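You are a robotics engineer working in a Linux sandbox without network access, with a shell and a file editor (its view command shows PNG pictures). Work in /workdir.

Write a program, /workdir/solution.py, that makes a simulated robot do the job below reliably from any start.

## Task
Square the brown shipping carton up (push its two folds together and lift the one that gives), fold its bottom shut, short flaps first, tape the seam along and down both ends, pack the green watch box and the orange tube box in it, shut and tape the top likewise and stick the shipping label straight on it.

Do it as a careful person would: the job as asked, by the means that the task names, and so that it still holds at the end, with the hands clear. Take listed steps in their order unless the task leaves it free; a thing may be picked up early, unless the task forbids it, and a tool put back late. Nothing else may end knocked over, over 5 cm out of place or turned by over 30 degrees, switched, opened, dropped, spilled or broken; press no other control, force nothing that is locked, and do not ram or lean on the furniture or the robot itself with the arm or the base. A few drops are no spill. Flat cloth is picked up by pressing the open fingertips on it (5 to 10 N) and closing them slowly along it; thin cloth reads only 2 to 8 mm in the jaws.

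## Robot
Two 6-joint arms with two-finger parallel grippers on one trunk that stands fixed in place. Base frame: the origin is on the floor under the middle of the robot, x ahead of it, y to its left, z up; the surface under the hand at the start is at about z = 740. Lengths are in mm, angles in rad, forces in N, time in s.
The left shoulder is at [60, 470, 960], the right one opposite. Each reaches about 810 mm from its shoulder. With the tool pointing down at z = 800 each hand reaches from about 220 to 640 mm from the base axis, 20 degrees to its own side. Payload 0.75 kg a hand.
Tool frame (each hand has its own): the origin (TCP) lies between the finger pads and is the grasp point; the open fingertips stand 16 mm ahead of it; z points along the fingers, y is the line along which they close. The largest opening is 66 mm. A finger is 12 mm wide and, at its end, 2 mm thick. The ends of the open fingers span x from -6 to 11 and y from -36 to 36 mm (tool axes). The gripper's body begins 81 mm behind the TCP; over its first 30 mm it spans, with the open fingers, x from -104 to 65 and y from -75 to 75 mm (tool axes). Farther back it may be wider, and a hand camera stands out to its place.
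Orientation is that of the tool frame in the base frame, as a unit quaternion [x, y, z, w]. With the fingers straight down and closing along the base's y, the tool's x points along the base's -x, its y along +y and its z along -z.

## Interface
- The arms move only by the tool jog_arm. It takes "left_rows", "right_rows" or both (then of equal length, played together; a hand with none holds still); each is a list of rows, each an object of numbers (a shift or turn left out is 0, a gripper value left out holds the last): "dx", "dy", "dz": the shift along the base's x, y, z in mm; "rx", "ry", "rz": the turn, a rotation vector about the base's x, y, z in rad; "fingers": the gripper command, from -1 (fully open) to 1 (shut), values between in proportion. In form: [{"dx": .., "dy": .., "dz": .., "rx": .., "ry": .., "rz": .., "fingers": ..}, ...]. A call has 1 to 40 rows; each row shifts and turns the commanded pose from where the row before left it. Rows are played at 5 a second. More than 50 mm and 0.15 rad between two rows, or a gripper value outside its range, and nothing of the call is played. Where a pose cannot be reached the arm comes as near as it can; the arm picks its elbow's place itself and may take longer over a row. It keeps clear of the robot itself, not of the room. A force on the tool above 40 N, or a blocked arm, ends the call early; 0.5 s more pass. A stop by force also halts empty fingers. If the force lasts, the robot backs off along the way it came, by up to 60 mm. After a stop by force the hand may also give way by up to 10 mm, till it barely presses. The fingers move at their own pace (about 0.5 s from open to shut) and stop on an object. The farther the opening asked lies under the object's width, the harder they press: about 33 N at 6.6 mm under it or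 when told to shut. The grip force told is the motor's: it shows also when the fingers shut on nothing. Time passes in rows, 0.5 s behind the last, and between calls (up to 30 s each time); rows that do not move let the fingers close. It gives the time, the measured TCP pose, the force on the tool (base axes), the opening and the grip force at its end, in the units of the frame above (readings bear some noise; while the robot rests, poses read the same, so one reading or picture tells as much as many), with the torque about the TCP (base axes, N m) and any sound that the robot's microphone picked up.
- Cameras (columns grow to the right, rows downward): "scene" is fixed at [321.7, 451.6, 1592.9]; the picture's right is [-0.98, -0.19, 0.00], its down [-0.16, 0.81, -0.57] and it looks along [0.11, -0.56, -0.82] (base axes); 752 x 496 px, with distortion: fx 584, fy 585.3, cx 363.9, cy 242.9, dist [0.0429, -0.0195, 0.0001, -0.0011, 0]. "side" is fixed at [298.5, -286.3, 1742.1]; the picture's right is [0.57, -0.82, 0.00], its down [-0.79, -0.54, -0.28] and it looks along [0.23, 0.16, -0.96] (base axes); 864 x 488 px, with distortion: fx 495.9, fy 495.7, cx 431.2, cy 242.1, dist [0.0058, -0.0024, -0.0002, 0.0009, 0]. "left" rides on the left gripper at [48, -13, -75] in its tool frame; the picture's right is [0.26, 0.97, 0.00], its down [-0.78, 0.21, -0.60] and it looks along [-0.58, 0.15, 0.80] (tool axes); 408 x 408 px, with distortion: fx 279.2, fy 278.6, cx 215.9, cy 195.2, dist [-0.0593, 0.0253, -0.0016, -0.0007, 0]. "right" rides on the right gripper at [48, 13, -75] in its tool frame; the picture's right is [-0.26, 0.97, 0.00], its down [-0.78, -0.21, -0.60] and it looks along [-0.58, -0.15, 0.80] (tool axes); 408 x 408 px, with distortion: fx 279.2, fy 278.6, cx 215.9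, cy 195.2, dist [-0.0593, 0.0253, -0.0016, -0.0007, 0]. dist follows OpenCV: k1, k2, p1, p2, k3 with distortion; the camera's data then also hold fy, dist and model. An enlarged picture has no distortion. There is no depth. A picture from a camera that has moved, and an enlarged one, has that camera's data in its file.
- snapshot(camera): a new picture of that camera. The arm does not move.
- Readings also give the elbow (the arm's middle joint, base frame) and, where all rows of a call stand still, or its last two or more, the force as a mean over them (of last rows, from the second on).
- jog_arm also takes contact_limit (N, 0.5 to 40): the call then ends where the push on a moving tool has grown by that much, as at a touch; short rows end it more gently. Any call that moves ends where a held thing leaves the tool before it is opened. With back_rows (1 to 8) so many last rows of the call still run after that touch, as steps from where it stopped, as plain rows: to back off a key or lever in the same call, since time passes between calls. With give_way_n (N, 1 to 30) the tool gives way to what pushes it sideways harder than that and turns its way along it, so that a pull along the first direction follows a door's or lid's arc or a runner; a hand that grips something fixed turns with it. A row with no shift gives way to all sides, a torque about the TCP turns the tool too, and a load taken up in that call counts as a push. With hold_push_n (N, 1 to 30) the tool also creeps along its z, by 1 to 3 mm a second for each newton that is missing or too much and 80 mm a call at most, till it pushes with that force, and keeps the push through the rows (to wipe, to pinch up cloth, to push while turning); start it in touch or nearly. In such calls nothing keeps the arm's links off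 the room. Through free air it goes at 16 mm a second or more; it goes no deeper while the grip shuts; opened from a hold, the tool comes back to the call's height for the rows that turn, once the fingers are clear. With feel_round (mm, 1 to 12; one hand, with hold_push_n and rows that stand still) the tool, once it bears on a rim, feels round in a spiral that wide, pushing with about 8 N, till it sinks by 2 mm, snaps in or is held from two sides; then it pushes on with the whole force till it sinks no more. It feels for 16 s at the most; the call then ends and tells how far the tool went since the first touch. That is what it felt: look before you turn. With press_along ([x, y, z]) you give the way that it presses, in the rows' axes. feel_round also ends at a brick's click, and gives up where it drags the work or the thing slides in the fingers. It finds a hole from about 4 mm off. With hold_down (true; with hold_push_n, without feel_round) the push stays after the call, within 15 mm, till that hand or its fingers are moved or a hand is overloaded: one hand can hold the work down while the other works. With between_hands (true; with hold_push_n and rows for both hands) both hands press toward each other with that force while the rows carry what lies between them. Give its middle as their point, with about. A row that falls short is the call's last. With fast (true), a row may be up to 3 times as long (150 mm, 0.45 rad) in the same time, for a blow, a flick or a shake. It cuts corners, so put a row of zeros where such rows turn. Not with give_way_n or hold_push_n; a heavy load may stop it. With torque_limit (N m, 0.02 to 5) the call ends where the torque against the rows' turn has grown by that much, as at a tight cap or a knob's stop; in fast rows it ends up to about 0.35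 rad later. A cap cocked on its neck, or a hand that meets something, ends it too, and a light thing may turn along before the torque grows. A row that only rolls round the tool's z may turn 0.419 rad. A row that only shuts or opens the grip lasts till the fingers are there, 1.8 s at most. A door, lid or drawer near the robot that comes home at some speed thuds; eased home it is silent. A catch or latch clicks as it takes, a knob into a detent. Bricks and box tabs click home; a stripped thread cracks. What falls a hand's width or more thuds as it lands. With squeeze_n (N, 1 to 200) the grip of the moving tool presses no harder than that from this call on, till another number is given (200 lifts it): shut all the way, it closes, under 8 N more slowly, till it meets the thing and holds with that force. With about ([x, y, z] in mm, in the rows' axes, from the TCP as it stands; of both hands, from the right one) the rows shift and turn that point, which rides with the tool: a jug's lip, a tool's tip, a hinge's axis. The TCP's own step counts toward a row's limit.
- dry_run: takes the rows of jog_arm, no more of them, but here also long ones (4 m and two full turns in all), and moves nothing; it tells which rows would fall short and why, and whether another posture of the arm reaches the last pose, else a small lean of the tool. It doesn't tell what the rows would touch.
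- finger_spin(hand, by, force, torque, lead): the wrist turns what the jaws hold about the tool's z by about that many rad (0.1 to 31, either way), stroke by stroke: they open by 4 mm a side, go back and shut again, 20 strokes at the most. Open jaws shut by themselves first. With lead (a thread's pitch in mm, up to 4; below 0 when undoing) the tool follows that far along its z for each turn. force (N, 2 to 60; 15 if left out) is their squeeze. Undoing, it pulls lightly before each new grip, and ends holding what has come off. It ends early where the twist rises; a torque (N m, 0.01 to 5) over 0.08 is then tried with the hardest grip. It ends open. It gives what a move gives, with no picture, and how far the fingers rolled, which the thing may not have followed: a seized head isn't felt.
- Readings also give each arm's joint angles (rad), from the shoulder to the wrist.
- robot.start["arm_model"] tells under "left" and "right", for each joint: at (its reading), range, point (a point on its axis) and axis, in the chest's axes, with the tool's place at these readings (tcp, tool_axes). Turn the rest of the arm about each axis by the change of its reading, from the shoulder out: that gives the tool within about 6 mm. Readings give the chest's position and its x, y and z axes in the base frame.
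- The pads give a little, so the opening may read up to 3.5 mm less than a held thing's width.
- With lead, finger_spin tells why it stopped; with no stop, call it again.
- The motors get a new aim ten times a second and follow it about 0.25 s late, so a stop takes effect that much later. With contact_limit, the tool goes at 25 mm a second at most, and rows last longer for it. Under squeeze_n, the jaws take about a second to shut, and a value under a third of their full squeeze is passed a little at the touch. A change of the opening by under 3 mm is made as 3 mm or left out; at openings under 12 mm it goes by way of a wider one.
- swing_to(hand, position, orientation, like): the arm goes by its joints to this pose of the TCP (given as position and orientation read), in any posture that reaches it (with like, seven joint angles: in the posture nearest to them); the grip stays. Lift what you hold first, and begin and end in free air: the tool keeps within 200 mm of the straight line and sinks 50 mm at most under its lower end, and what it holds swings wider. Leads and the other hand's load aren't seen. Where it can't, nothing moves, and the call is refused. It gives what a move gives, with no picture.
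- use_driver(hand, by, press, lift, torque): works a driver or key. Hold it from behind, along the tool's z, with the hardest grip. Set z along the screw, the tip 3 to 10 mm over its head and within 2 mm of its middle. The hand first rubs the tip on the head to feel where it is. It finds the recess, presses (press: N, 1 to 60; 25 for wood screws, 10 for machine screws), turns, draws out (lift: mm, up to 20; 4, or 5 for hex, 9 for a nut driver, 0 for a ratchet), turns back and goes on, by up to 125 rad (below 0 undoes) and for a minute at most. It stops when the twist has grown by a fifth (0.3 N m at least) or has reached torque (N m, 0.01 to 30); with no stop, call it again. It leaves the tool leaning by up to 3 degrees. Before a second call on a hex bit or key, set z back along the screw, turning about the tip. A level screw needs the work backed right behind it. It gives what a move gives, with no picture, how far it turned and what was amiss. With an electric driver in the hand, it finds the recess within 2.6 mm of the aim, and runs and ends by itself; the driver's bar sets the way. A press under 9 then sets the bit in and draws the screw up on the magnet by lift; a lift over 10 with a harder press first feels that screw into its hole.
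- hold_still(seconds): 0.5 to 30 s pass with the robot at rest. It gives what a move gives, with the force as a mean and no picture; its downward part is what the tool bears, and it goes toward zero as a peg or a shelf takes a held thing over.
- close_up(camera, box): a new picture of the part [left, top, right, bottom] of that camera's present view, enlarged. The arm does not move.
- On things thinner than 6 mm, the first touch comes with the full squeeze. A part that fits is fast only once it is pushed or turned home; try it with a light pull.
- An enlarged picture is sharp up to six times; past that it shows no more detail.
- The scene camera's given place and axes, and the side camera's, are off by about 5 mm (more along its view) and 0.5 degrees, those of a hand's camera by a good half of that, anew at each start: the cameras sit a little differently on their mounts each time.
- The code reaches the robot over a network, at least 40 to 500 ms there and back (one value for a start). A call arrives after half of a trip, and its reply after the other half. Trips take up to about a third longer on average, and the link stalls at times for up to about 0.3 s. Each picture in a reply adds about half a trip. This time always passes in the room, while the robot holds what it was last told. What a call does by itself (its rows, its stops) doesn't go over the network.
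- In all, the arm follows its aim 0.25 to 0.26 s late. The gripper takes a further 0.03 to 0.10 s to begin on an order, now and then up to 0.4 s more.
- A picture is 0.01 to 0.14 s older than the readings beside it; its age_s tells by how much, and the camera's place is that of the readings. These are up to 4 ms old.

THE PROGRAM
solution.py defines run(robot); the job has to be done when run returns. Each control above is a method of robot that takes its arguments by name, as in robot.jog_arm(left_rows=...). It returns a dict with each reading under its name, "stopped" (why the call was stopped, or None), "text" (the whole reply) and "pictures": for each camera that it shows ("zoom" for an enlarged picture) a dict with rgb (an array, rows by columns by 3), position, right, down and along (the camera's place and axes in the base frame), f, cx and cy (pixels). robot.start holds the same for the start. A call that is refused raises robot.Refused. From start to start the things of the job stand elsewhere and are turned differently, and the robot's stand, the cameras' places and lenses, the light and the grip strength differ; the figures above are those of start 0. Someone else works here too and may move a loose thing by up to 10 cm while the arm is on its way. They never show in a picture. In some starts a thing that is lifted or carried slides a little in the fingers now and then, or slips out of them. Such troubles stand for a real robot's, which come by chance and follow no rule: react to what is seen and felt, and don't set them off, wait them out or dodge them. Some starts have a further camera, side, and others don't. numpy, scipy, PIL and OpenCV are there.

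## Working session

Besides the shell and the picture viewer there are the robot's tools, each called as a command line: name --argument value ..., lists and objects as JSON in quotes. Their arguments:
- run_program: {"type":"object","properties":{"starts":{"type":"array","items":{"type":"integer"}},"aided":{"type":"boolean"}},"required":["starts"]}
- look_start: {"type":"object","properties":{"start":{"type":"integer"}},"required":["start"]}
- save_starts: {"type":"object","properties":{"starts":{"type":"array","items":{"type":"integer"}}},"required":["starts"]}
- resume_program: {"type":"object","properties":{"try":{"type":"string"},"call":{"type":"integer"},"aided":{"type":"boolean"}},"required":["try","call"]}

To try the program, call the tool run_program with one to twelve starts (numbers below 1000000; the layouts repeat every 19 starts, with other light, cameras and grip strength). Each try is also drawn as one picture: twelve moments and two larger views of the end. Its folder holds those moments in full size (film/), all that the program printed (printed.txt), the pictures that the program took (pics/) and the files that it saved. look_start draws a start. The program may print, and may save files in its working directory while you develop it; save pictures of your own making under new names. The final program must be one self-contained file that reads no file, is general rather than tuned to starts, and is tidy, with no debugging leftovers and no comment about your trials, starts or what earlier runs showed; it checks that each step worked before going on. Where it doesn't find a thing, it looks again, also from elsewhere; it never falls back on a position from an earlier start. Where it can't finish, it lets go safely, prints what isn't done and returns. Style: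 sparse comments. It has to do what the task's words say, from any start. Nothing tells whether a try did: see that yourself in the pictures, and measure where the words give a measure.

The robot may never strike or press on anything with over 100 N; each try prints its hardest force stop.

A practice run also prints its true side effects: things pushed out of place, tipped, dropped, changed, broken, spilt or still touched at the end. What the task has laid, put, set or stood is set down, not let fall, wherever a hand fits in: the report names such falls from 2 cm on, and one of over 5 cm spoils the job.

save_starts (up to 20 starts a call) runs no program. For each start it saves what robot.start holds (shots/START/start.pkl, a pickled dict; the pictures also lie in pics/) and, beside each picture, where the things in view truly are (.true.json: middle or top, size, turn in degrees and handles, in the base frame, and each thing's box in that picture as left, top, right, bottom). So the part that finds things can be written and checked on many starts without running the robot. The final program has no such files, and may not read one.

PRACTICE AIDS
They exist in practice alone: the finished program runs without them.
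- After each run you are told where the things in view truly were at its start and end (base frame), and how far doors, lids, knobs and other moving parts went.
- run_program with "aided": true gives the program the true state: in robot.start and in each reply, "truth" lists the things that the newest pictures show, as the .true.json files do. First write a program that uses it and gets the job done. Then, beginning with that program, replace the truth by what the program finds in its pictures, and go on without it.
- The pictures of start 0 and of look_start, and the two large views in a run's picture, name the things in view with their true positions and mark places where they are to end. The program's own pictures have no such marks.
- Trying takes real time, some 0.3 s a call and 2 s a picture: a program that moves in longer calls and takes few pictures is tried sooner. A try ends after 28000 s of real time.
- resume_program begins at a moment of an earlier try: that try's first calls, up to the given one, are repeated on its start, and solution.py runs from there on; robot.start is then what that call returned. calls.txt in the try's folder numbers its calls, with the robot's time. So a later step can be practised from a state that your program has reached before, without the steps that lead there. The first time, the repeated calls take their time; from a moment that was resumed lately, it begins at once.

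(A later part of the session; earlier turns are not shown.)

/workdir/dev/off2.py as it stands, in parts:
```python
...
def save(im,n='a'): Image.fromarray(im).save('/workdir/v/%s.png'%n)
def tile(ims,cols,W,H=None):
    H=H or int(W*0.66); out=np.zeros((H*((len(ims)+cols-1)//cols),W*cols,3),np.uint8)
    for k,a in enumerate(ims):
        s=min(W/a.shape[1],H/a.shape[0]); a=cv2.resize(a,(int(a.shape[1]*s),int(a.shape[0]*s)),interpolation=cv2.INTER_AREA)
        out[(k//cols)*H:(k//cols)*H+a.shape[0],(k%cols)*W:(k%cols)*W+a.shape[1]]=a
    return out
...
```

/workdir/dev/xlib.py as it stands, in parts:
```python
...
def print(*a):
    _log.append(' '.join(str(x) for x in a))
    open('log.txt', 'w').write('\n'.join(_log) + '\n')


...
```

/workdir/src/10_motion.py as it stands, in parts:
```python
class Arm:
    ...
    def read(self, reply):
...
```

```bash
cd /workdir && cat src/60_*
```

```text
PINCH_AT, PINCH_DEPTH = 25.0, 40.0


def on_raised_flap(pose, x, r, angle):
    return on_table(pose, np.stack(np.broadcast_arrays(x, -53 - r * math.cos(rad(angle)), 10.5 + r * math.sin(rad(angle))), -1))


class Squaring(Surveying):
    def flat_gap(self, poses):
        things = np.concatenate([s for name, s in self.things.items() if name not in ('flat', 'table')] + [TRUNK])
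        flats = np.concatenate([block(on_table(pose, 15 * Z), rot_z(pose[2]), (SPAN, 258, 30)) for pose in poses])
        return min(gaps(flats, things).min(), min(pose[0] for pose in poses) - self.edge - 90)

    def drag(self, goal):
        """Open fingertips carry the flat carton along; rubbing round in small circles lets it turn with them."""
        rig, right, pose = self.rig, self.right, self.poses['flat']
        turn, right.tip = wrap(goal[2] - pose[2]), TIP

        def path(via, end, turn, ts):
            return np.column_stack([np.interp(ts, (0, 0.25, 0.75, 1), c) for c in zip(pose[:2], via, via, end)] + [pose[2] + turn * ts])

        via = (pose + goal)[:2] / 2
        ts = np.linspace(0.12, 0.88, 4 + int(abs(turn) / 0.25))
        via = via + max(grid((-90, 90), (-90, 90), 0, 15)[:, :2], key=lambda d: min(30, self.flat_gap(path(via + d, goal[:2], turn, ts))) - 0.1 * norm(d))
        end, turn = (goal[:2], 1.1 * turn) if abs(turn) < 1.1 else (via, math.copysign(1, turn))
        loops = math.ceil(abs(turn) / 0.3 - 0.2)
        ts = np.linspace(0, 1, 10 * loops + 11)
        circles = np.array([rot_z(2 * math.pi * (loops + 1) * t)[:, 0] for t in ts]) * np.interp(ts, (0, 0.15, 0.9, 1), (0, 22, 22, 0))[:, None] * (loops > 0)
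        poses = path(via, end, turn, ts)

        def rub(x, heading):
            way = [with_point(TIP, on_table(p, vec(x, 0, 12)) + c, fork(rot_z(p[2] + rad(heading))[:, 0], 90)) for p, c in zip(poses, circles)]
            return [(way[0][0] + 70 * Z, way[0][1])] + way

        _, way, q = self.choose(right, rub, [(x, h) for x in (0, 40, -40) for h in (90, 0, 180, 270)], self.around(right, ('flat', 'table')), opening=66, enough=12)
        self.travel(right, q, OPEN)
        self.still_there('flat')
        rig.move({right: [(way[1][0] + 8 * Z, None)]})
        rig.settle(right)
        rig.move({right: way[1:2]}, loads={right: -10 * Z}, rest=2)
        rig.move({right: way[2:]}, step=16)
        rig.move({right: [(right.pose[0] + 5 * Z, None)]}, loads={right: 0 * Z}, step=2)
        self.leave(right, 80 * Z)
        self.lay('flat', poses[-1])
        self.find('flat', right, 1, 430)

    def raising(self, pose, pick):
        """The ways to hold the flat carton down, to lever its flap up and to pinch that."""
        left, right = self.left, self.right
        ex, ey = rot_z(pose[2])[:, :2].T

        def hold(x, pitch, turn):
            return [with_point(vec(6, 0, 16), on_table(pose, vec(x, -20, z)), fork(rot_z(turn) @ ex, pitch)) for z in (60, 10)]

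        def lever(pitch):
            return [with_point(vec(0, -33, 16), on_table(pose, vec(48, y, z)), chisel(ey, pitch)) for y, z in ((-138, 60), (-138, 4.5), (-50, 75))]

        yield pick(right, lever, [(48,), (52,)], self.around(right, ('flat', 'table', 'arm')), opening=66, skip=FINGERS, enough=12)
        yield pick(left, hold, [(x, p, t) for x in (-95, -135) for t in (0.2, 0.4, 0, 0.55) for p in (46, 52)], self.around(left, ('flat', 'arm')), opening=66, skip=FINGERS, enough=12)

    def bring_flat(self):
        """Slides the flat carton to where both hands can work on it."""
        def room(pose, need):
            least = self.flat_gap([pose]) + 5
            for plan in self.raising(pose, self.best) if least > need else ():
                least = min(least, plan[0])
                if least <= need:
                    break
            return least

        for _ in range(9):
            pose = self.poses['flat']
            if room(pose, 4) > 4:
                return
            places = corners(range(425, 501, 15), range(-320, -100, 15), np.radians([-105, -98, -91, -84]))
            best = 0, None
            for place in sorted(places, key=lambda p: norm(p[:2] - pose[:2]) + 100 * abs(wrap(p[2] - pose[2]))):
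                least = 99
                for d in ((0, 0, 0), (-8, 0, 0.05), (8, -8, -0.05), (0, 8, 0.05)):
                    least = min(least, room(place + d, best[0] + 0.5)) if least > best[0] + 0.5 else 0
                best = max(best, (least, place), key=lambda b: b[0] - 0.5 * (b[1] is place))
                if best[0] > 7:
                    break
            self.planned(best)
            if best[1] is None:
                break
            self.drag(best[1])
        raise Trouble('the flat carton could not be brought within reach')

    def planned(self, what):
        pass

    def raise_flap(self):
        """The left hand holds the flat carton down while the right levers the upper long flap up."""
        rig, left, right, pose = self.rig, self.left, self.right, self.poses['flat']
        ex, ey = rot_z(pose[2])[:, :2].T
        left.tip, right.tip = vec(6, 0, 16), vec(0, -33, 16)

        def W(*P):
            return on_table(pose, vec(*P))

        (_, way, q), (_, held, q_held) = self.raising(pose, self.choose)
        self.travel(right, q, OPEN)
        self.travel(left, q_held, OPEN)
        self.still_there('flat')
        R = way[0][1]
        rig.move({left: [(held[1][0] + 10 * Z, None)], right: [way[1]]})
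        rig.settle(left, right)
        rig.move({left: [held[1]], right: [with_point(right.tip, W(48, -137, 4.5), R)]}, loads={left: -22 * Z})
        rig.move({right: [with_point(right.tip, W(48, -123, 4.5), R)]}, step=5)
        for a in (6, 14, 24, 36, 48, 60, 72, 84, 90):
            c, s = math.cos(rad(a)), math.sin(rad(a))
            edge, n = W(48, -53 - FLAP * c, 8.7 + FLAP * s), ey * s + Z * c
            push = min(9, max(right.more(n) @ n, min(1, a / 22) * 6)) * n
            steady = left.more([X, Y], 10) - (push - right.load) * (0.5, 0.5, 0)
            rig.move({right: [with_point(right.tip, edge + R[:, 2] * (8 + a / 12), R)], left: [(None, None)]}, loads={right: push, left: steady}, step=6)
        rig.move({right: [with_point(right.tip, W(48, y, z), R) for y, z in ((-90, 58), (-130, 75))], left: [(None, None)]},
                 loads={right: 0 * Z, left: -15 * Z}, step=12)
        rig.move({left: [(left.pose[0] + 4 * Z, None), held[0], (held[0][0] + 70 * Z - 70 * ex, None)]}, loads={left: 0 * Z})
        self.park(left)

    def see_raised_flap(self):
        pose, scores = self.find('flat', self.right, 1, 400), {}
        for angle in range(0, 80, 2):
            rim = on_raised_flap(pose, np.array([-27, -27, 177, 177]), np.array([25, FLAP, FLAP, 25]), angle)
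            E = lines(zip(rim, rim[1:]))
            scores[angle] = sum(((clear - 0.1) * free).mean() for clear, free in (view.contrast(E[:, :3], E[:, 3:]) for view in self.seen))
        return pose, max(scores, key=scores.get)

    def pinch_flap(self, pose, angle):
        rig, right, self.spring = self.rig, self.right, angle
        right.tip = np.zeros(3)
        before, at = (on_raised_flap(pose, PINCH_AT, r, angle) for r in (101, PINCH_DEPTH))

        def carry(flip):
            R = chisel(rot_z(pose[2])[:, 1], max(42, angle), flip)
            return [(before, R), (at, R), (at + 130 * Z, R)] + self.righting(flip)

        (self.flip,), _, q = self.choose(right, carry, [(1,), (-1,)], self.around(right, ('flat', 'table', 'arm')), -5, opening=40, skip=FINGERS)
        self.travel(right, q, -0.2)
        self.still_there('flat')
        rig.settle(right)
        rig.go(right, at, step=10)
        rig.go(right, grip=SHUT, rest=4)
        self.note('pinched')
        if right.opening < 1:
            raise Trouble('the flap was missed')

    def standing(self):
        x, y, yaw = self.place
        return Carton(vec(x, y, TABLE + FLAP + HEIGHT), rot_z(yaw), 0, (0, 0, 0, -self.spring))

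    def righting(self, flip):
        """The hand's poses from holding the carton aloft, its walls hanging, to holding it upright over its place."""
        self.flip = flip
        p0, p1 = vec(370, -110, 1050), self.pinch_pose(self.standing(), self.spring)[0] * (1, 1, 0) + 1050 * Z
        return [(p0 + t * (p1 - p0) + math.sin(math.pi * t) * vec(-35, -35, 35), rot_z(t * (self.place[2] - math.pi / 2)) @ rot_y(t * rad(168 - 2 * self.spring)) @ chisel(X, self.spring, flip))
                for t in np.linspace(0, 1, 6)]

    def pinched(self, pose, angle, skew):
        """The carton as it hangs from its right long flap, bent outward by angle."""
        model = Carton(np.zeros(3), np.eye(3), skew, (0, 0, 0, -angle))
        p, R = self.pinch_pose(model, angle)
        turn = pose[1] @ R.T
        return model.but(p=pose[0] - turn @ p, R=turn)

    def pinch_pose(self, carton, angle):
        P, normal = carton.on_flap(RIGHT, -angle, PINCH_DEPTH, SHORT / 2 - PINCH_AT, CARD / 2)
        return P, frame(carton.on_flap(RIGHT, -angle, 0, 0, 0)[0] - carton.on_flap(RIGHT, -angle, 1, 0, 0)[0], self.flip * normal)

    def open_walls(self):
        """The carton hangs from its flap; the left hand pushes the short wall round and past square."""
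        rig, left, right = self.rig, self.left, self.right
        self.things.pop('flat', None)
        self.poses.pop('flat', None)
        aloft = self.righting(self.flip)[0]
        rig.move({right: [(right.goal[0] + 130 * Z, None), aloft]}, step=20)
        rig.settle(right)
        hanging = self.pinched(right.pose, self.spring - 14, 0)
        ex, ey, ez = hanging.R.T
        fold = hanging.at(LONG / 2, -SHORT / 2, -14)
        self.carton = self.pinched(right.pose, self.spring - 14, 60)
        left.tip = TIP
        bend = 152

        def at(angle, off=0.0, turn=0.0, flip=1):
            c, s = math.cos(rad(angle)), math.sin(rad(angle))
            normal = s * ex - c * ey
            return with_point(TIP, fold + 105 * (c * ex + s * ey) + (7 + off) * normal, fork(rot_z(turn) @ -Y, 58 - 0.44 * angle, flip)), normal

        def push(turn, flip):
            return [at(20, 50, turn, flip)[0]] + [at(a, 0, turn, flip)[0] for a in (20, 55, 90, bend)]

        option, _, q = self.choose(left, push, [(t, f) for f in (1, -1) for t in (0, 0.25, -0.2)], self.around(left, ('carton',)), opening=0)
        self.travel(left, q, SHUT)
        angles = np.linspace(20, bend, 10)
        rig.move({left: [at(a, 0, *option)[0] for a in angles]}, loads={left: [-at(a)[1] * (0.5 + a / 55) for a in angles]}, step=12, rest=2)
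        self.note('bent')
        rig.move({left: [at(a, 0, *option)[0] for a in (130, 110, 90)] + [at(85, 50, *option)[0]]}, loads={left: 0 * Z}, step=15)
        self.note('released')
        self.carton = self.pinched(right.pose, self.spring - 14, 0)
        self.park(left)

    def stand_up(self):
        rig, right = self.rig, self.right
        self.carton, standing = None, self.standing()
        p, R = self.pinch_pose(standing, self.spring + 12)
        rig.move({right: self.righting(self.flip)[1:]}, turn=0.12)
        rig.settle(right)
        self.note('upright')
        rig.move({right: [(p + 45 * Z, R)]})
        rig.move({right: [(p + 15 * Z, R), self.pinch_pose(standing, self.spring)]}, loads={right: [0 * Z, -5 * Z]}, step=8, turn=0.05, rest=2)
        self.note('down')
        rig.move({right: [(right.pose[0], None)]}, loads={right: 0 * Z}, rest=1)
        rig.go(right, grip=-0.2, rest=3)
        rig.shift(right, -75 * right.goal[1][:, 2], step=20)
        self.carton = standing.but(R=rot_z(standing.yaw + 0.08), skew=8)

    def shift_carton(self, place):
        """Takes the standing carton by its right long flap and slides it to place."""
        rig, right, box = self.rig, self.right, self.carton
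        right.tip = np.zeros(3)
        goal = box.moved(place)

        def slide(x, flip):
            def pose(carton, r):
                P, normal = carton.on_flap(RIGHT, box.upper[RIGHT], r, x, CARD / 2)
                return P, frame(carton.on_flap(RIGHT, box.upper[RIGHT], r - 1, x, CARD / 2)[0] - P, flip * normal)
            return [pose(box, 108), pose(box, 48), pose(goal, 48), pose(goal, 108)]

        _, way, q = self.choose(right, slide, [(x, f) for x in (0, -30, 30) for f in (1, -1)], self.around(right, ('carton',)), opening=40)
        self.travel(right, q, -0.2)
        self.carton_still_there()
        rig.move({right: way[1:2]}, step=15)
        rig.go(right, grip=SHUT, rest=4)
        rig.move({right: [(way[2][0] + 2 * Z, way[2][1])]}, step=10, turn=0.07)
        rig.settle(right, within=2)
        rig.go(right, grip=-0.2, rest=3)
        rig.move({right: way[3:]}, step=20)
        self.carton = goal

    def bring_carton(self, place, within=8):
        for _ in range(2):
            if norm((self.carton.pose - place) * (1, 1, 70)) < within:
                break
            self.shift_carton(place)
            self.see_carton(self.right)
            within *= 2

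    def choose_place(self):
        """Where the carton is to stand: in reach of both hands and clear of the other things."""
        things, x = np.concatenate([s for name, s in self.things.items() if name not in ('table', 'flat')]), max(self.edge + 114, 370)
        y = max(range(-95, -186, -5), key=lambda y: min(35, gaps(block(vec(x, y, TABLE + 50), np.eye(3), (217, 157, 90)), things)[0]))
        self.place = vec(x, y, 0)

    def square(self):
        if self.carton is None:
            self.choose_place()
            pose, angle = self.see_raised_flap()
            if angle < 30:
                self.bring_flat()
                self.raise_flap()
                pose, angle = self.see_raised_flap()
                if angle < 30:
                    raise Trouble('the flap did not come up')
            self.pinch_flap(pose, angle)
            self.open_walls()
            self.stand_up()
        self.see_carton(self.right)
```

```bash
cd /workdir && ls runs | tail -14; grep -vE "^\s+(roller|match)|^fold|^nip|^-?[0-9]+ " runs/057*start8/log.txt | cut -c1-220 | sed -n 1,200p | tail -70
```

```text
056_start2
056_start5
057_start1
057_start10
057_start11
057_start15
057_start16
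057_start2
057_start3
057_start5
057_start6
057_start7
057_start8
057_start9
seen       t=493 op 66.1 [ 369 -136  922] yaw 0 tilt 0 skew 16 [  1   0   0 -25] [1 0 0 0]
  choose right fold room 1.9 (30, -1, -12) [ 0.71  0.21  1.62 -0.41  0.68 -0.75]
     pose 7 [ 416.5  -124.38  948.47] q [ 0.89  0.2   1.9  -0.82  0.56 -0.2 ] room 1.02 part 8 gap 1.9 to [391.53 -61.19 960.  ] trunk 0 50.0
  fit? views 2 clear 0.43 shown 1.7 err [2 1 0] -0 skew 0 [-1  0  0  1]
creased    t=527 R [54  3 67] [ 0  1 -3] op 0.0 [ 370 -120  922] yaw -6 tilt 0 skew 3 [ 70  -1   0 -26] [1 1 0 1]
  fit  views 3 clear 0.43 shown 2.9 err [2 1 0] -1 skew -1 [-2 -3  0 -2]
seen       t=531 R [  20 -132  245] [-1  0 -2] op 66.1 [ 370 -120  922] yaw -6 tilt 0 skew 3 [ 70  -1   0 -26] [1 1 0 1]
  choose right straddle room 11.5 (18, -1, 12) [ 0.61  0.46  1.19  0.27  1.34 -0.85]
  fit? views 3 clear 0.42 shown 2.0 err [2 1 0] -1 skew -1 [-2 -3  0 -2]
astride    t=545 R [ 83  12 -38] [ 1 -2  4] op 59.9 [ 371 -119  922] yaw -6 tilt 0 skew 3 [126  -1   0 -26] [1 1 0 1]
  fit  views 3 clear 0.38 shown 2.9 err [2 0 0] -1 skew -1 [-44  -3   0   2]
  VISION FAIL
seen       t=556 R [  71 -177  222] [ 1  1 -1] op 65.5 [ 372 -129  922] yaw -3 tilt 0 skew 3 [128  -1   0 -26] [1 1 0 1]
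== 3 fold the near short flap of the bottom t=556 calls 276 cpu 44
  choose right fold room 9.9 (-30, 1, -12) [ 0.71  0.2   1.63  0.82  1.52 -0.45]
  fit? views 2 clear 0.37 shown 1.5 err [2 0 0] -1 skew -1 [-44  -3   0   2]
creased    t=587 R [-47  20  66] [ 0  1 -1] op 0.0 [ 371 -129  922] yaw -3 tilt 0 skew 3 [ 89  -1  67 -26] [1 1 0 1]
  fit  views 3 clear 0.44 shown 2.9 err [1 0 0] -1 skew -1 [-1 -3  1  2]
seen       t=591 R [  56 -129  178] [-4  0 -1] op 65.5 [ 371 -129  922] yaw -3 tilt 0 skew 3 [ 89  -1  67 -26] [1 1 0 1]
  choose right straddle room 8.5 (-18, 1, -12) [ 0.88  0.07  1.76  0.24  1.12 -0.67]
  fit? views 3 clear 0.39 shown 1.8 err [1 0 0] -0 skew -1 [-1 -3  1  2]
astride    t=607 R [-82   9 -38] [1 0 4] op 59.6 [ 375 -126  922] yaw -3 tilt 0 skew 3 [ 89  -1 127 -26] [1 0 0 0]
  NOTE stopped in row 4 (right hand): the held thing left the tool; the commanded pose is now the measured one
  fit  views 3 clear 0.42 shown 2.9 err [1 0 0] -1 skew -1 [-1  1  2  2]
seen       t=618 R [ -71 -153  249] [ 0  0 -1] op 66.1 [ 371 -126  922] yaw -2 tilt 0 skew 3 [ 89  -1  94 -26] [1 0 0 0]
== 4 fold the long flaps of the bottom and tape them t=618 calls 315 cpu 51
  choose right fold room 14.3 (0, -1, 0) [ 0.74  0.3   1.46  0.67  0.97 -2.61]
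  fit? views 2 clear 0.39 shown 1.5 err [2 0 0] -1 skew -1 [-1  1  2  2]
creased    t=644 R [  4  72 130] [ 1  1 -2] op 0.0 [ 370 -130  922] yaw -3 tilt 0 skew 2 [ 89  20  92 -26] [1 0 0 2]
  fit  views 3 clear 0.42 shown 3.0 err [1 0 0] -1 skew -2 [-1  0  0 -2]
seen       t=647 R [  86 -154  167] [3 1 1] op 66.1 [ 370 -130  922] yaw -3 tilt 0 skew 2 [ 89  20  92 -26] [1 0 0 2]
  choose left push room 20.0 (12, -1) [0.88 0.38 1.58 1.   0.54 0.26]
  choose right push room 20.0 (0, 1) [ 0.03  0.17  2.2   1.44  1.32 -0.76]
  fit? views 2 clear 0.43 shown 1.7 err [1 0 0] -0 skew -2 [-1  0  0 -2]
palm       t=685 L [ -3 -16   3] [-3  7 12] R [ 22 -21   4] [ 0 -2 14] op 0.0 [ 372 -133  922] yaw -1 tilt 0 skew 2 [91 88 92 90] [1 1 0 1]
  fit  views 3 clear 0.36 shown 2.2 err [1 0 0] -1 skew -1 [-3  2  0  0]
seen       t=689 L [ -3 -16   3] [ 0  4 11] R [-86 -93 174] [ 1  0 -2] op 65.7 [ 372 -135  922] yaw -1 tilt 0 skew 2 [91 88 92 90] [1 0 0 2]
gun        t=715 L [ -3 -16   2] [ 1  2 10] op 21.6 [ 372 -135  922] yaw -1 tilt 0 skew 2 [91 88 92 90] [1 0 0 2]
ready      t=727 L [ -3 -16   2] [ 2 -3 16] R [144  -2 -65] [ 4  1 -4] op 21.6 [ 372 -135  922] yaw -0 tilt 0 skew 2 [91 88 92 90] [1 0 0 2]
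  NOTE heard: rip
  NOTE heard: rip
  NOTE heard: rip
  NOTE heard: rip
aside      t=747 L [12 46  3] [ 0 -1 16] R [67 -8 14] [3 2 3] op 21.8 [ 372 -134  922] yaw -0 tilt 0 skew 2 [91 90 92 90] [1 0 0 1]
  NOTE heard: rip, rip
  NOTE heard: rip
after      t=754 L [12 46  3] [ 0  1 16] R [7 1 0] [0 0 0] op 21.8 [ 372 -134  922] yaw -0 tilt 0 skew 2 [91 90 92 90] [1 0 0 1]
  NOTE heard: rip
  NOTE heard: rip
  NOTE heard: rip
  NOTE heard: rip
  NOTE heard: rip
near leg   t=769 L [12 46  3] [-1 -1 16] R [-87   2 -17] [-1  1  5] op 23.8 [ 372 -134  922] yaw -0 tilt 0 skew 2 [91 90 92 90] [1 0 0 1]
taped      t=772 L [12 46  3] [-1  1 17] R [-146    4   44] [ 0  2 -6] op 22.0 [ 372 -134  922] yaw -0 tilt 0 skew 2 [91 90 92 90] [1 0 0 1]
  NOTE heard: snap
gun down   t=784 L [12 47  3] [ 0  0 16] op 22.0 [ 372 -134  922] yaw -0 tilt 0 skew 2 [90 90 92 90] [1 0 0 1]
  fit  views 3 clear 0.33 shown 2.8 err [2 1 0] -1 skew -1 [-2  0  0  0]
seen       t=803 R [ -37 -150  -18] [ 0  0 -2] op 65.7 [ 372 -132  922] yaw -0 tilt 0 skew 2 [90 90 92 90] [1 2 0 0]
  TAPE (True, True)
== 5 turn the carton over t=803 calls 420 cpu 58
  choose left <lambda> room 18.2 () [ 0.76  0.67  1.88  2.13  1.09 -2.69]
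  choose right <lambda> room 20.0 () [ 0.05  0.49  2.37  1.66  1.48 -2.87]
  fit? views 4 clear 0.32 shown 2.3 err [2 1 0] -1 skew -1 [-2  0  0  0]
squeezed   t=827 L [-31  79 -44] [ 0 10  1] R [-34 -79 -44] [  0 -10   3] op 65.5 [ 373 -131  922] yaw -1 tilt 0 skew 2 [90 90 92 90] [1 2 0 0]
over       t=832 L [415 -52 895] [-4 12  1] R [ 414 -210  900] [ -3 -10   1] op 65.5 bbf=90 fbf=90 ftf=1 lbf=90 ltf=1 lw=88 rbf=91 rw=88 [array([405.4 , -54.19, 860.  ]), 96.62771408366638, 90]
down       t=834 L [417 -53 882] [-4 13  6] R [ 416 -211  886] [ -4 -11   6] op 66.1 bbf=90 fbf=90 ftf=1 lbf=90 ltf=1 lw=88 rbf=91 rw=88 [array([407.41, -55.17, 849.  ]), -80.37228591633362, 90]
  choose left <lambda> room 17.5 () [ 0.77  0.74  1.88 -0.9  -1.21 -1.2 ]
  NOTE left hand out of reach, approached as far as the arm can: row 20 (row 20: the arm can't take that pose from this posture; short by 5.0 mm and 0.035 rad)
TROUBLE the left hand was held up (out of reach)
trouble    t=842 L [514  87 892] [ 4 -2 -3] R [ 413 -242  881] [ 2  0 -2] op 65.7 bbf=90 fbf=90 ftf=1 lbf=90 ltf=1 lw=88 rbf=91 rw=88 [array([407.42, -56.17, 849.  ]), -90.37228591633362, 92]
```

```bash
cd /workdir && grep -vE "^\s+(roller|match)|^fold|^nip|^-?[0-9]+ " runs/057*start8/log.txt | cut -c1-220 | head -48; tail -8 runs/057*start8/calls.txt | cut -c1-250
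```

```text
== 0 find the things t=0 calls 0 cpu 0
  calib ['s', 's', 'l', 'l', 'l', 'l', 'l', 'l', 'r', 'r', 'r', 'r', 'r', 'r'] [0.3, 0.3, 0.4, 0.4, 0.2, 0.3, 0.3, 0.2, 1.4, 1.8, 1.1, 1.6, 2.3, 2.9]
  gauge [ 4.51 -0.49] 0.64
  calib ['s', 's', 'l', 'l', 'l', 'l', 'l', 'l', 'r', 'r', 'r', 'r', 'r', 'r'] [0.3, 0.3, 0.5, 0.5, 0.2, 0.4, 0.5, 0.4, 0.4, 0.4, 0.5, 0.4, 0.3, 0.5]
  gauge [ 4.87 -0.81] 0.63
  edge 242.0
== 1 square the carton t=178 calls 77 cpu 15
  flap 0 true -0.0
  planned (np.float64(3.7736532732686925), array([ 455.  , -245.  ,   -1.59]))
  choose right rub room 12.0 (0, 90) [ 0.44  0.45  1.72  0.04  1.04 -2.32]
  planned (np.float64(3.7736532732686925), array([ 455.  , -245.  ,   -1.59]))
  choose right rub room 12.0 (0, 90) [ 0.49  0.44  1.73  0.04  1.04 -1.85]
  planned (np.float64(3.7736532732686925), array([ 455.  , -245.  ,   -1.59]))
  choose right rub room 12.0 (0, 0) [ 0.53  0.39  1.82  0.04  1.   -0.06]
  planned (np.float64(3.7736532732686925), array([ 455.  , -245.  ,   -1.59]))
  choose right rub room 12.0 (0, 0) [0.44 0.36 1.86 0.04 0.98 0.71]
  planned (np.float64(3.7736532732686925), array([ 455.  , -245.  ,   -1.59]))
  choose right rub room 12.0 (0, 0) [0.37 0.39 1.82 0.04 1.   1.55]
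  choose right lever room 12.0 (48,) [ 0.85  0.12  2.56 -1.62  0.62 -2.3 ]
  choose left hold room 11.9 (-135, 52, 0.4) [ 0.95  1.04  0.82  0.25  0.66 -0.44]
  flap 30 true 29.6
  choose right carry room -5.1 (-1,) [ 0.75  0.32  2.6  -2.36  0.72  1.36]
     pose 0 [ 356.65 -293.76  801.  ] q [ 0.75  0.32  2.6  -2.36  0.72  1.36] room 0.50 part 6 gap 60.0 to [ 817.05 -283.04  765.  ] trunk 10 -5.1
TROUBLE the right hand has no room
trouble    t=384 L [ 292  380 1064] [ 3 -1  1] R [ 260 -276  985] [ 0  0 -2] op 66.1 bbf=-30 lw=2 rw=2 [array([ 476.69, -171.42,  742.  ]), -79.37228591633362, 0]
  flap 30 true 29.6
  choose right carry room -5.3 (-1,) [ 0.75  0.32  2.6  -2.37  0.72  1.36]
     pose 0 [ 356.41 -294.26  801.  ] q [ 0.75  0.32  2.6  -2.37  0.72  1.36] room 0.50 part 6 gap 60.0 to [ 817.05 -283.04  765.  ] trunk 10 -5.3
TROUBLE the right hand has no room
trouble    t=398 L [ 291  381 1063] [ 1 -1  0] R [ 359 -315  990] [2 0 1] op 66.1 bbf=-30 lw=2 rw=2 [array([ 476.69, -171.42,  742.  ]), -79.37228591633362, 0]
  flap 30 true 29.6
  choose right carry room -4.9 (-1,) [ 0.74  0.32  2.6  -2.37  0.72  1.36]
     pose 0 [ 356.87 -294.65  801.  ] q [ 0.74  0.32  2.6  -2.37  0.72  1.36] room 0.50 part 6 gap 60.0 to [ 817.05 -283.04  765.  ] trunk 10 -4.9
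pinched    t=429 L [ 290  381 1064] [ 2 -1  0] R [ 415 -284  777] [-3 -3 12] op 3.1 bbf=-35 lw=2 rw=2 [array([ 481.67, -169.36,  742.  ]), -80.37228591633362, 0]
  choose left push room 20.0 (0.25, 1) [ 0.69  0.23  1.46  0.51  0.93 -0.88]
bent       t=446 L [ 408 -141  965] [-3  6  0] R [ 375 -112 1051] [ 0 -3  2] op 2.3 bbf=-24 ftf=-1 lbf=1 ltf=1 lw=135 rw=135 [array([ 399.16, -306.27,  954.  ]), -109.37228591633362, 12]
released   t=449 L [395  11 924] [ 3 -2 -2] R [ 370 -109 1050] [-1 -2 -1] op 2.3 bbf=-16 ftf=-1 lbf=1 ltf=1 lw=81 rw=81 [array([ 405.77, -179.19,  877.  ]), -109.37228591633362, 17]
upright    t=463 R [ 24 -96  40] [3 0 0] op 2.3 [ 366 -135 1048] yaw 17 tilt 23 skew 16 [  1   0   0 -31] [ 1 -1  0  0]
down       t=467 R [ 23 -93  41] [-2 -3 14] op 2.5 [ 375 -135  947] yaw 12 tilt 20 skew 16 [  1   0   0 -26] [ 1 -1  0  0]
  fit  views 3 clear 0.37 shown 3.0 err [2 0 0] -1 skew -1 [3 0 0 1]
seen       t=474 R [-107  -84  258] [ 0  0 -2] op 66.1 [ 347 -136  922] yaw 18 tilt 0 skew 16 [  1   0   0 -25] [ 1 -1  0  0]
== 2 fold the far short flap of the bottom t=474 calls 223 cpu 36
  choose right slide room 20.0 (0, -1) [0.38 0.03 1.74 0.47 1.42 0.  ]
  fit? views 3 clear 0.38 shown 2.3 err [2 1 0] -1 skew -1 [3 0 0 1]
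  fit  views 3 clear 0.41 shown 3.0 err [2 1 0] -0 skew 0 [-1  0  0  1]
seen       t=493 op 66.1 [ 369 -136  922] yaw 0 tilt 0 skew 16 [  1   0   0 -25] [1 0 0 0]
  choose right fold room 1.9 (30, -1, -12) [ 0.71  0.21  1.62 -0.41  0.68 -0.75]
     pose 7 [ 416.5  -124.38  948.47] q [ 0.89  0.2   1.9  -0.82  0.56 -0.2 ] room 1.02 part 8 gap 1.9 to [391.53 -61.19 960.  ] trunk 0 50.0
434 837.1 s jog_arm
435 842.1 s jog_arm
436 843.5 s jog_arm
437 845.9 s jog_arm
438 847.4 s jog_arm
439 850.0 s jog_arm
440 853.5 s jog_arm
441 857.7 s jog_arm
```

```bash
cd /workdir && grep -n -A26 "^gun  " runs/057*start9/log.txt | cut -c1-200 | head -60; ls runs/057*start9 | grep -v "^d0\|^d1"; ls runs/057*start9/film; tail -12 runs/057*start9/printed.txt | cut -c1-400
```

```text
126:gun        t=471 L [ -5 -15   2] [ 1  1 11] op 21.9 [ 384 -111  922] yaw 4 tilt 0 skew 1 [93 88 95 90] [0 0 0 0]
127-      roller [ 167 -420   37] off in gun [-5  3 -2] turn [-0.1  0.6  1. ] T [-0.2  0.4  0. ]
128-  NOTE stopped in row 1 (right hand): the held thing left the tool; the commanded pose is now the measured one
129-ready      t=480 L [ -4 -15   3] [ 0 -4 14] R [146   1 -56] [-2 -1 -1] op 0.0 [ 384 -110  922] yaw 4 tilt 0 skew 1 [93 88 90 90] [ 1  2  0 -1]
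130-      roller [ 111   23 -168] off in gun [104 -55 -22] turn [ -0.    0.2 -26.5] T [ 0.  -0.1 -0.1]
131-116 -52 80 t=483 L [ -4 -15   3] [ 0 -4 13] R [ 92  13 -49] [6 3 1] op 0.0 [ 384 -110  922] yaw 4 tilt 0 skew 1 [93 88 90 90] [ 1  2  0 -1]
132-      roller [ 110   24 -168] off in gun [120   4  -8] turn [  0.1  -0.3 -22.9] T [-0.1  0.1  0.1]
133-116 -36 80 t=484 L [ -4 -15   2] [ 0 -4 14] R [ 91   3 -36] [ 2  1 -1] op 0.0 [ 384 -109  922] yaw 4 tilt 0 skew 1 [93 88 90 90] [ 1  2  0 -1]
134-      roller [ 110   23 -168] off in gun [134   4 -17] turn [  0.1  -0.4 -22.6] T [ 0.1 -0.  -0. ]
135-116 -20 80 t=486 L [ -4 -15   2] [-1 -3 14] R [ 92  -1 -20] [ 2  1 -2] op 0.0 [ 383 -109  922] yaw 4 tilt 0 skew 1 [93 88 90 90] [ 1  2  0 -1]
136-      roller [ 110   23 -168] off in gun [149   1 -21] turn [  0.   -0.2 -22.9] T [ 0.1 -0.1 -0.1]
137-116 -5 80  t=487 L [ -4 -15   2] [-1 -3 15] R [92 -2 -4] [ 1  1 -3] op 0.0 [ 383 -109  922] yaw 4 tilt 0 skew 1 [93 88 90 90] [ 1  2  0 -1]
138-      roller [ 110   23 -168] off in gun [165  -1 -22] turn [  0.   -0.2 -23.1] T [ 0.1 -0.  -0.1]
139-116 6 80   t=488 L [ -4 -15   2] [-1 -3 15] R [93 -3  7] [-2  0 -1] op 0.0 [ 383 -109  922] yaw 4 tilt 0 skew 1 [93 88 90 90] [ 1  2  0 -1]
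140-      roller [ 110   23 -168] off in gun [176  -4 -23] turn [  0.   -0.2 -23.2] T [ 0.1 -0.  -0.1]
141-113 17 79  t=490 L [ -4 -15   2] [ 0 -2 15] R [93 -6 17] [5 2 2] op 0.0 [ 383 -109  922] yaw 4 tilt 0 skew 1 [93 88 90 90] [ 1  2  0 -1]
142-      roller [ 111   23 -168] off in gun [186  -8 -27] turn [  0.   -0.  -24.1] T [-0.   0.1  0. ]
143-88 17 76   t=492 L [ -4 -15   2] [-1 -3 15] R [78 -6 20] [5 2 2] op 0.0 [ 383 -109  922] yaw 4 tilt 0 skew 1 [93 88 90 90] [ 1  2  0 -1]
144-      roller [ 112   23 -169] off in gun [192  -9 -26] turn [  0.   -0.2 -28.3] T [0.  0.1 0.1]
145-70 11 63   t=495 L [ -4 -15   2] [-2 -3 15] R [ 58 -12   7] [4 2 0] op 0.0 [ 383 -109  922] yaw 4 tilt 0 skew 1 [93 88 90 90] [ 1  2  0 -1]
146-      roller [ 116   22 -172] off in gun [187 -20 -34] turn [ -0.1   0.8 -37.8] T [-0.1  0.   0.1]
147-aside      t=499 L [ -3 -22   3] [ 1 -4  9] R [ 49 -82   8] [3 2 1] op 0.0 [387 -38 922] yaw 4 tilt 0 skew 2 [93 86 90 90] [1 9 0 0]
148-      roller [ 108  -47 -171] off in gun [187 -21 -34] turn [ -0.1   0.6 -37.9] T [-0.1  0.1  0.1]
149-38 11 57   t=502 L [ -3 -23   2] [ 2 -3 11] R [ 15 -76   7] [3 2 1] op 0.0 [387 -37 921] yaw 4 tilt 1 skew 2 [93 86 90 90] [1 9 0 0]
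150-      roller [ 111  -47 -174] off in gun [205  -7 -25] turn [ -0.    0.1 -41.7] T [-0.   0.1  0.1]
151-6 11 51    t=504 L [ -3 -23   2] [ 2 -4 11] R [-18 -74   5] [3 2 1] op 0.0 [387 -37 921] yaw 4 tilt 1 skew 2 [93 86 90 90] [1 9 0 0]
152-      roller [ 115  -47 -176] off in gun [226   3 -23] turn [  0.   -0.1 -45.3] T [0.  0.1 0.1]
calls.txt
ck00.pkl
ck01.pkl
ck02.pkl
ck03.pkl
film
film.png
log.txt
pics
printed.txt
solution.py
00_0s.png
01_19s.png
02_46s.png
03_83s.png
04_106s.png
05_141s.png
06_178s.png
07_228s.png
08_292s.png
09_388s.png
10_483s.png
11_580s.png
```

```bash
cd /workdir && cat dev/xlib.py; cat dev/off2.py; grep -h "left the tool\|slid" runs/057*/log.txt | sort | uniq -c
```

```text
import pickle, time, zlib
np.set_printoptions(precision=2, suppress=True, linewidth=200)
_log = []


def print(*a):
    _log.append(' '.join(str(x) for x in a))
    open('log.txt', 'w').write('\n'.join(_log) + '\n')


JOBS = []
TR, RAW, GAUGE = {}, {}, [np.zeros(3), 0.0]
_heard = Rig.heard


def gauged(t):
    R = rot_z(GAUGE[1]); t = dict(t)
    for k in ('centre', 'pivot'):
        if k in t: t[k] = R @ vec(*t[k]) + GAUGE[0]
    if 'handles' in t: t['handles'] = [R @ vec(*h) + GAUGE[0] for h in t['handles']]
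    if 'axis' in t: t['axis'] = R @ vec(*t['axis'])
    if 'yaw' in t: t['yaw'] = t['yaw'] + math.degrees(GAUGE[1])
    return t


def heard(self, r):
    for t in (r.get('truth') or []):
        n = t['name'].replace('brown shipping ', ''); RAW[n] = t; TR[n] = gauged(t)
    for k, n in NAMES.items():
        job = JOBS and JOBS[0]
        if job and k in job.things and k in job.poses and n in TR and any(t['name'] == n for t in r.get('truth') or []):
            d = true_pose(k)[:2] - job.poses[k][:2]
            if norm(d) > 14 and (k, tuple(np.round(d / 10))) not in JOBS:
                JOBS.append((k, tuple(np.round(d / 10)))); print('  MOVED', k, np.round(d), 'yaw', round(TR[n]['yaw']), 'tilt', TR[n].get('tilt'), 'z', TR[n]['centre'][2], 't=%.0f' % self.last['time_s'])
    if 'left_position' in r:
        self.last = r
        self.calls = getattr(self, 'calls', 0) + 1
        extra = [l for l in r['text'].split('\n') if not l.startswith(('left_', 'right_', 'chest', 'time_s', 'left joints', 'right joints', 'truth', 'stops so far'))]
        if any(extra) and self.calls > 1:
            print('  NOTE', ' / '.join(extra)[:200])
    return _heard(self, r)


Rig.heard = heard


def show(rig, arm, tag=''):
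    p, R = arm.pose
    print(tag, arm.name[0], 't=%.0f' % rig.last['time_s'], p, 'lag', arm.goal[0] - p, 'a%.1f' % np.degrees(norm(unrot(R @ arm.goal[1].T))), 'F', arm.force, 'op', arm.opening)


def true_flat():
    if 'carton' not in TR:
        a = rad(TR['carton left wall']['yaw']) if 0 else math.atan2(*(TR['carton back wall']['centre'] - TR['carton left wall']['centre'])[1::-1])
        return vec(*(TR['carton left wall']['centre'][:2] + 105 * rot_z(a)[:2, 0]), a)
    c = TR['carton']; a = rad(c['yaw'])
    return vec(c['centre'][0] + 75 * math.cos(a), c['centre'][1] + 75 * math.sin(a), a)


def ang(n):
    return TR['carton ' + n]['now']


QNEAR = vec(0.6, 0.4, 1.3, 0, 1.2, 0)


def angs():
    return ' '.join('%s=%.0f' % (''.join(w[0] for w in n.split()[1:]), t['now']) for n, t in sorted(TR.items()) if 'now' in t and (abs(t['now']) > 0.5 and 'back wall' not in n))



NAMES = {'green': 'green watch box', 'orange': 'orange tube box', 'gun': 'red tape gun', 'label': 'shipping label', 'board': 'order board', 'leaflet': 'carton leaflet'}


def true_pose(name):
    try:
        if name == 'flat': return true_flat()
        t = TR[NAMES[name]]
        return vec(*t['centre'][:2], rad(t['yaw'] + 90 * (name in ('label', 'board', 'leaflet'))))
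    except KeyError:
        return None


def pack_views(views):
    return [dict(cam={k: v for k, v in v.cam.__dict__.items() if k not in ('rgb', 'given')}, png=cv2.imencode('.jpg', v.cam.rgb[..., ::-1], [1, 96])[1], free=np.packbits(v.free > 0), grey=v.grey) for v in views]
import json,glob,pickle,sys,os
exec(''.join(open(f).read() for f in sorted(glob.glob('/workdir/src/[0-8]*.py'))))
from PIL import Image
np.set_printoptions(precision=1, suppress=True, linewidth=200)
def rundir(n=None,s=None):
    return sorted(glob.glob('/workdir/runs/'+('' if n is None else '%03d'%n)+'*'+('' if s is None else 'start%d'%s)))[-1]
def loadpic(path):
    d=json.load(open(path[:-4]+'.json')); d['rgb']=np.array(Image.open(path).convert('RGB')); return d
def load(n,k,s=None):
    return Camera(loadpic(sorted(glob.glob(rundir(n,s)+'/pics/%03d_*.png'%k))[0]))
def rect(cam,o,ex,ey,xr,yr,s=3,grid=20,g=0.7):
    xs=np.arange(xr[0],xr[1],1/s); ys=np.arange(yr[1],yr[0],-1/s)
    P=np.asarray(o,float)+xs[None,:,None]*np.asarray(ex,float)+ys[:,None,None]*np.asarray(ey,float)
    uv=cam.project(P).astype(np.float32)
    im=cv2.remap(cam.rgb,uv[...,0],uv[...,1],cv2.INTER_LINEAR)
    im=(255*(im/255.)**g).astype(np.uint8)
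    if grid:
        o2=im.copy()
        for x in range(int(np.ceil(xr[0]/grid)*grid),int(xr[1]),grid):
            c=int((x-xr[0])*s); cv2.line(o2,(c,0),(c,im.shape[0]),(0,255,255),1); cv2.putText(im,str(x),(c+1,10),0,0.33,(0,0,255))
        for y in range(int(np.ceil(yr[0]/grid)*grid),int(yr[1]),grid):
            c=int((yr[1]-y)*s); cv2.line(o2,(0,c),(im.shape[1],c),(0,255,255),1); cv2.putText(im,str(y),(1,c-2),0,0.33,(0,0,255))
        im=cv2.addWeighted(im,0.75,o2,0.25,0)
    return im
def save(im,n='a'): Image.fromarray(im).save('/workdir/v/%s.png'%n)
def tile(ims,cols,W,H=None):
    H=H or int(W*0.66); out=np.zeros((H*((len(ims)+cols-1)//cols),W*cols,3),np.uint8)
    for k,a in enumerate(ims):
        s=min(W/a.shape[1],H/a.shape[0]); a=cv2.resize(a,(int(a.shape[1]*s),int(a.shape[0]*s)),interpolation=cv2.INTER_AREA)
        out[(k//cols)*H:(k//cols)*H+a.shape[0],(k%cols)*W:(k%cols)*W+a.shape[1]]=a
    return out
def outline(im,mask,col=(0,255,255)):
    im=np.ascontiguousarray(im); cv2.drawContours(im,cv2.findContours(mask.astype(np.uint8),cv2.RETR_LIST,cv2.CHAIN_APPROX_NONE)[0],-1,col,1); return im
def start(s): return pickle.load(open('/workdir/shots/%d/start.pkl'%s,'rb'))
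def truth(s):
    T={}
    for f in glob.glob('/workdir/shots/%d/pics/*.true.json'%s):
        for t in json.load(open(f))['things']: T[t['name'].replace('brown shipping ','')]=t
    return T
class Stub:
    def __init__(self,s): self.start=start(s)
def undump(path):
    d=pickle.load(open(path,'rb')); V=[]
    for v in d['views']:
        cam=Camera.__new__(Camera); cam.__dict__.update(v['cam']); cam.rgb=np.ascontiguousarray(cv2.imdecode(v['png'],1)[...,::-1])
        V.append(View(cam,np.unpackbits(v['free'])[:cam.rgb.shape[0]*cam.rgb.shape[1]].reshape(cam.rgb.shape[:2]),v['grey']))
    d['views']=V; return d
def dots(im,cam,P,col=(0,255,255),r=1):
    for u in cam.project(P): cv2.circle(im,(int(round(u[0]*4)),int(round(u[1]*4))),int(4*r),col,-1,cv2.LINE_AA,2)
def crop(im,cam,P,pad=15):
    u=cam.project(P); a=np.maximum(0,u.min(0)-pad).astype(int); b=(u.max(0)+pad).astype(int); c=im[a[1]:b[1],a[0]:b[0]]
    return c if c.size else im
      1   NOTE stopped in row 1 (right hand): the held thing left the tool; the commanded pose is now the measured one
     34   NOTE stopped in row 4 (right hand): the held thing left the tool; the commanded pose is now the measured one
     12   NOTE stopped in row 5 (right hand): the held thing left the tool; the commanded pose is now the measured one
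      2   choose right slide room -101.0 (0, -1) [ 1.11  1.43  0.2  -1.53  2.56  0.14]
      1   choose right slide room -101.1 (-30, -1) [ 1.17  1.18  0.18 -0.83  2.53  0.71]
      1   choose right slide room -101.1 (-30, -1) [ 1.17  1.18  0.18 -0.83  2.53  0.72]
      1   choose right slide room -101.3 (0, -1) [ 1.13  1.19  0.18 -0.86  2.5   0.67]
      1   choose right slide room 20.0 (0, -1) [ 0.3   0.16  1.95  0.78  0.98 -0.11]
      1   choose right slide room 20.0 (0, -1) [ 0.32  0.14  1.97  0.8   0.96 -0.13]
      1   choose right slide room 20.0 (0, -1) [ 0.33  0.05  2.09  0.84  0.92 -0.05]
      1   choose right slide room 20.0 (0, -1) [ 0.34  0.15  1.96  0.73  0.95 -0.1 ]
      1   choose right slide room 20.0 (0, -1) [ 0.35  0.1   2.02  0.74  0.96 -0.08]
      1   choose right slide room 20.0 (0, -1) [ 0.4   0.1   2.04  0.65  0.96 -0.16]
      1   choose right slide room 20.0 (0, -1) [ 0.45  0.1   2.03  0.8   0.88 -0.01]
      1   choose right slide room 20.0 (0, -1) [ 0.46  0.09  2.03  0.75  0.87 -0.02]
      1   choose right slide room 20.0 (0, -1) [ 0.47  0.1   2.01  0.81  0.87 -0.03]
      1   choose right slide room 20.0 (0, -1) [ 0.53 -0.07  2.23  0.87  0.78  0.08]
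      1   choose right slide room 20.0 (0, -1) [ 0.54 -0.01  2.17  0.77  0.82  0.05]
      1   choose right slide room 20.0 (0, -1) [ 0.58  0.01  2.15  0.67  0.83 -0.04]
      1   choose right slide room 20.0 (0, -1) [0.38 0.03 1.74 0.47 1.42 0.  ]
```

```bash
cd /workdir && python3 - <<'E'
exec(open('dev/off2.py').read())
import glob
ims=[np.array(Image.open(f).convert('RGB')) for f in sorted(glob.glob('runs/057_start9/film/*'))[-2:]]
print([i.shape for i in ims])
save(tile(ims,2,700,480))
E
grep -n "MOVED\|TROUBLE" runs/057_start9/log.txt | cut -c1-200; grep -n " 47[0-9]\.\| 48[0-9]\." runs/057_start9/calls.txt; grep -h "^gun  \|^ready\|^gun down" runs/057*/log.txt | awk '{for(i=1;i<=NF;i++) if($i=="op") printf "%s:%s ", $1,$(i+1)}'
```

```text
[(400, 640, 3), (400, 640, 3)]
187:TROUBLE the right hand has no room
196:TROUBLE the right hand has no room
205:TROUBLE the right hand has no room
264:264 471.3 s jog_arm
265:265 473.3 s jog_arm
266:266 474.8 s swing_to
267:267 478.4 s jog_arm
268:268 479.5 s jog_arm
269:269 480.5 s jog_arm
270:270 482.9 s jog_arm
271:271 484.5 s jog_arm
272:272 485.9 s jog_arm
273:273 487.3 s jog_arm
274:274 488.4 s jog_arm
275:275 489.8 s jog_arm
gun:21.8 ready:21.8 gun:21.8 gun:21.8 ready:21.8 gun:21.8 gun:21.8 ready:21.8 gun:21.8 gun:21.8 ready:21.8 gun:21.8 gun:21.8 ready:21.8 gun:21.4 gun:21.9 ready:21.9 gun:21.9 gun:21.9 gun:21.9 gun:21.9 gun:21.9 gun:21.9 ready:21.9 gun:21.7 gun:21.7 ready:21.7 gun:21.7 gun:21.6 ready:21.6 gun:21.6 gun:21.8 ready:22.0 gun:21.6 gun:21.7 ready:21.7 gun:21.7 gun:22.0 ready:22.0 gun:21.7 gun:21.7 ready:21.7 gun:21.7 gun:21.9 ready:21.7 gun:21.7 gun:21.7 ready:21.9 gun:21.7 gun:21.8 ready:21.8 gun:21.8 gun:21.8 ready:21.8 gun:21.8 gun:21.8 ready:21.8 gun:21.8 gun:21.8 ready:21.8 gun:21.8 gun:21.6 ready:21.6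 gun:21.6 gun:21.6 gun:21.6 gun:21.6 gun:21.6 gun:21.8 gun:21.8 gun:21.6 ready:21.6 gun:22.0 gun:21.9 ready:0.0 gun:0.0 
```

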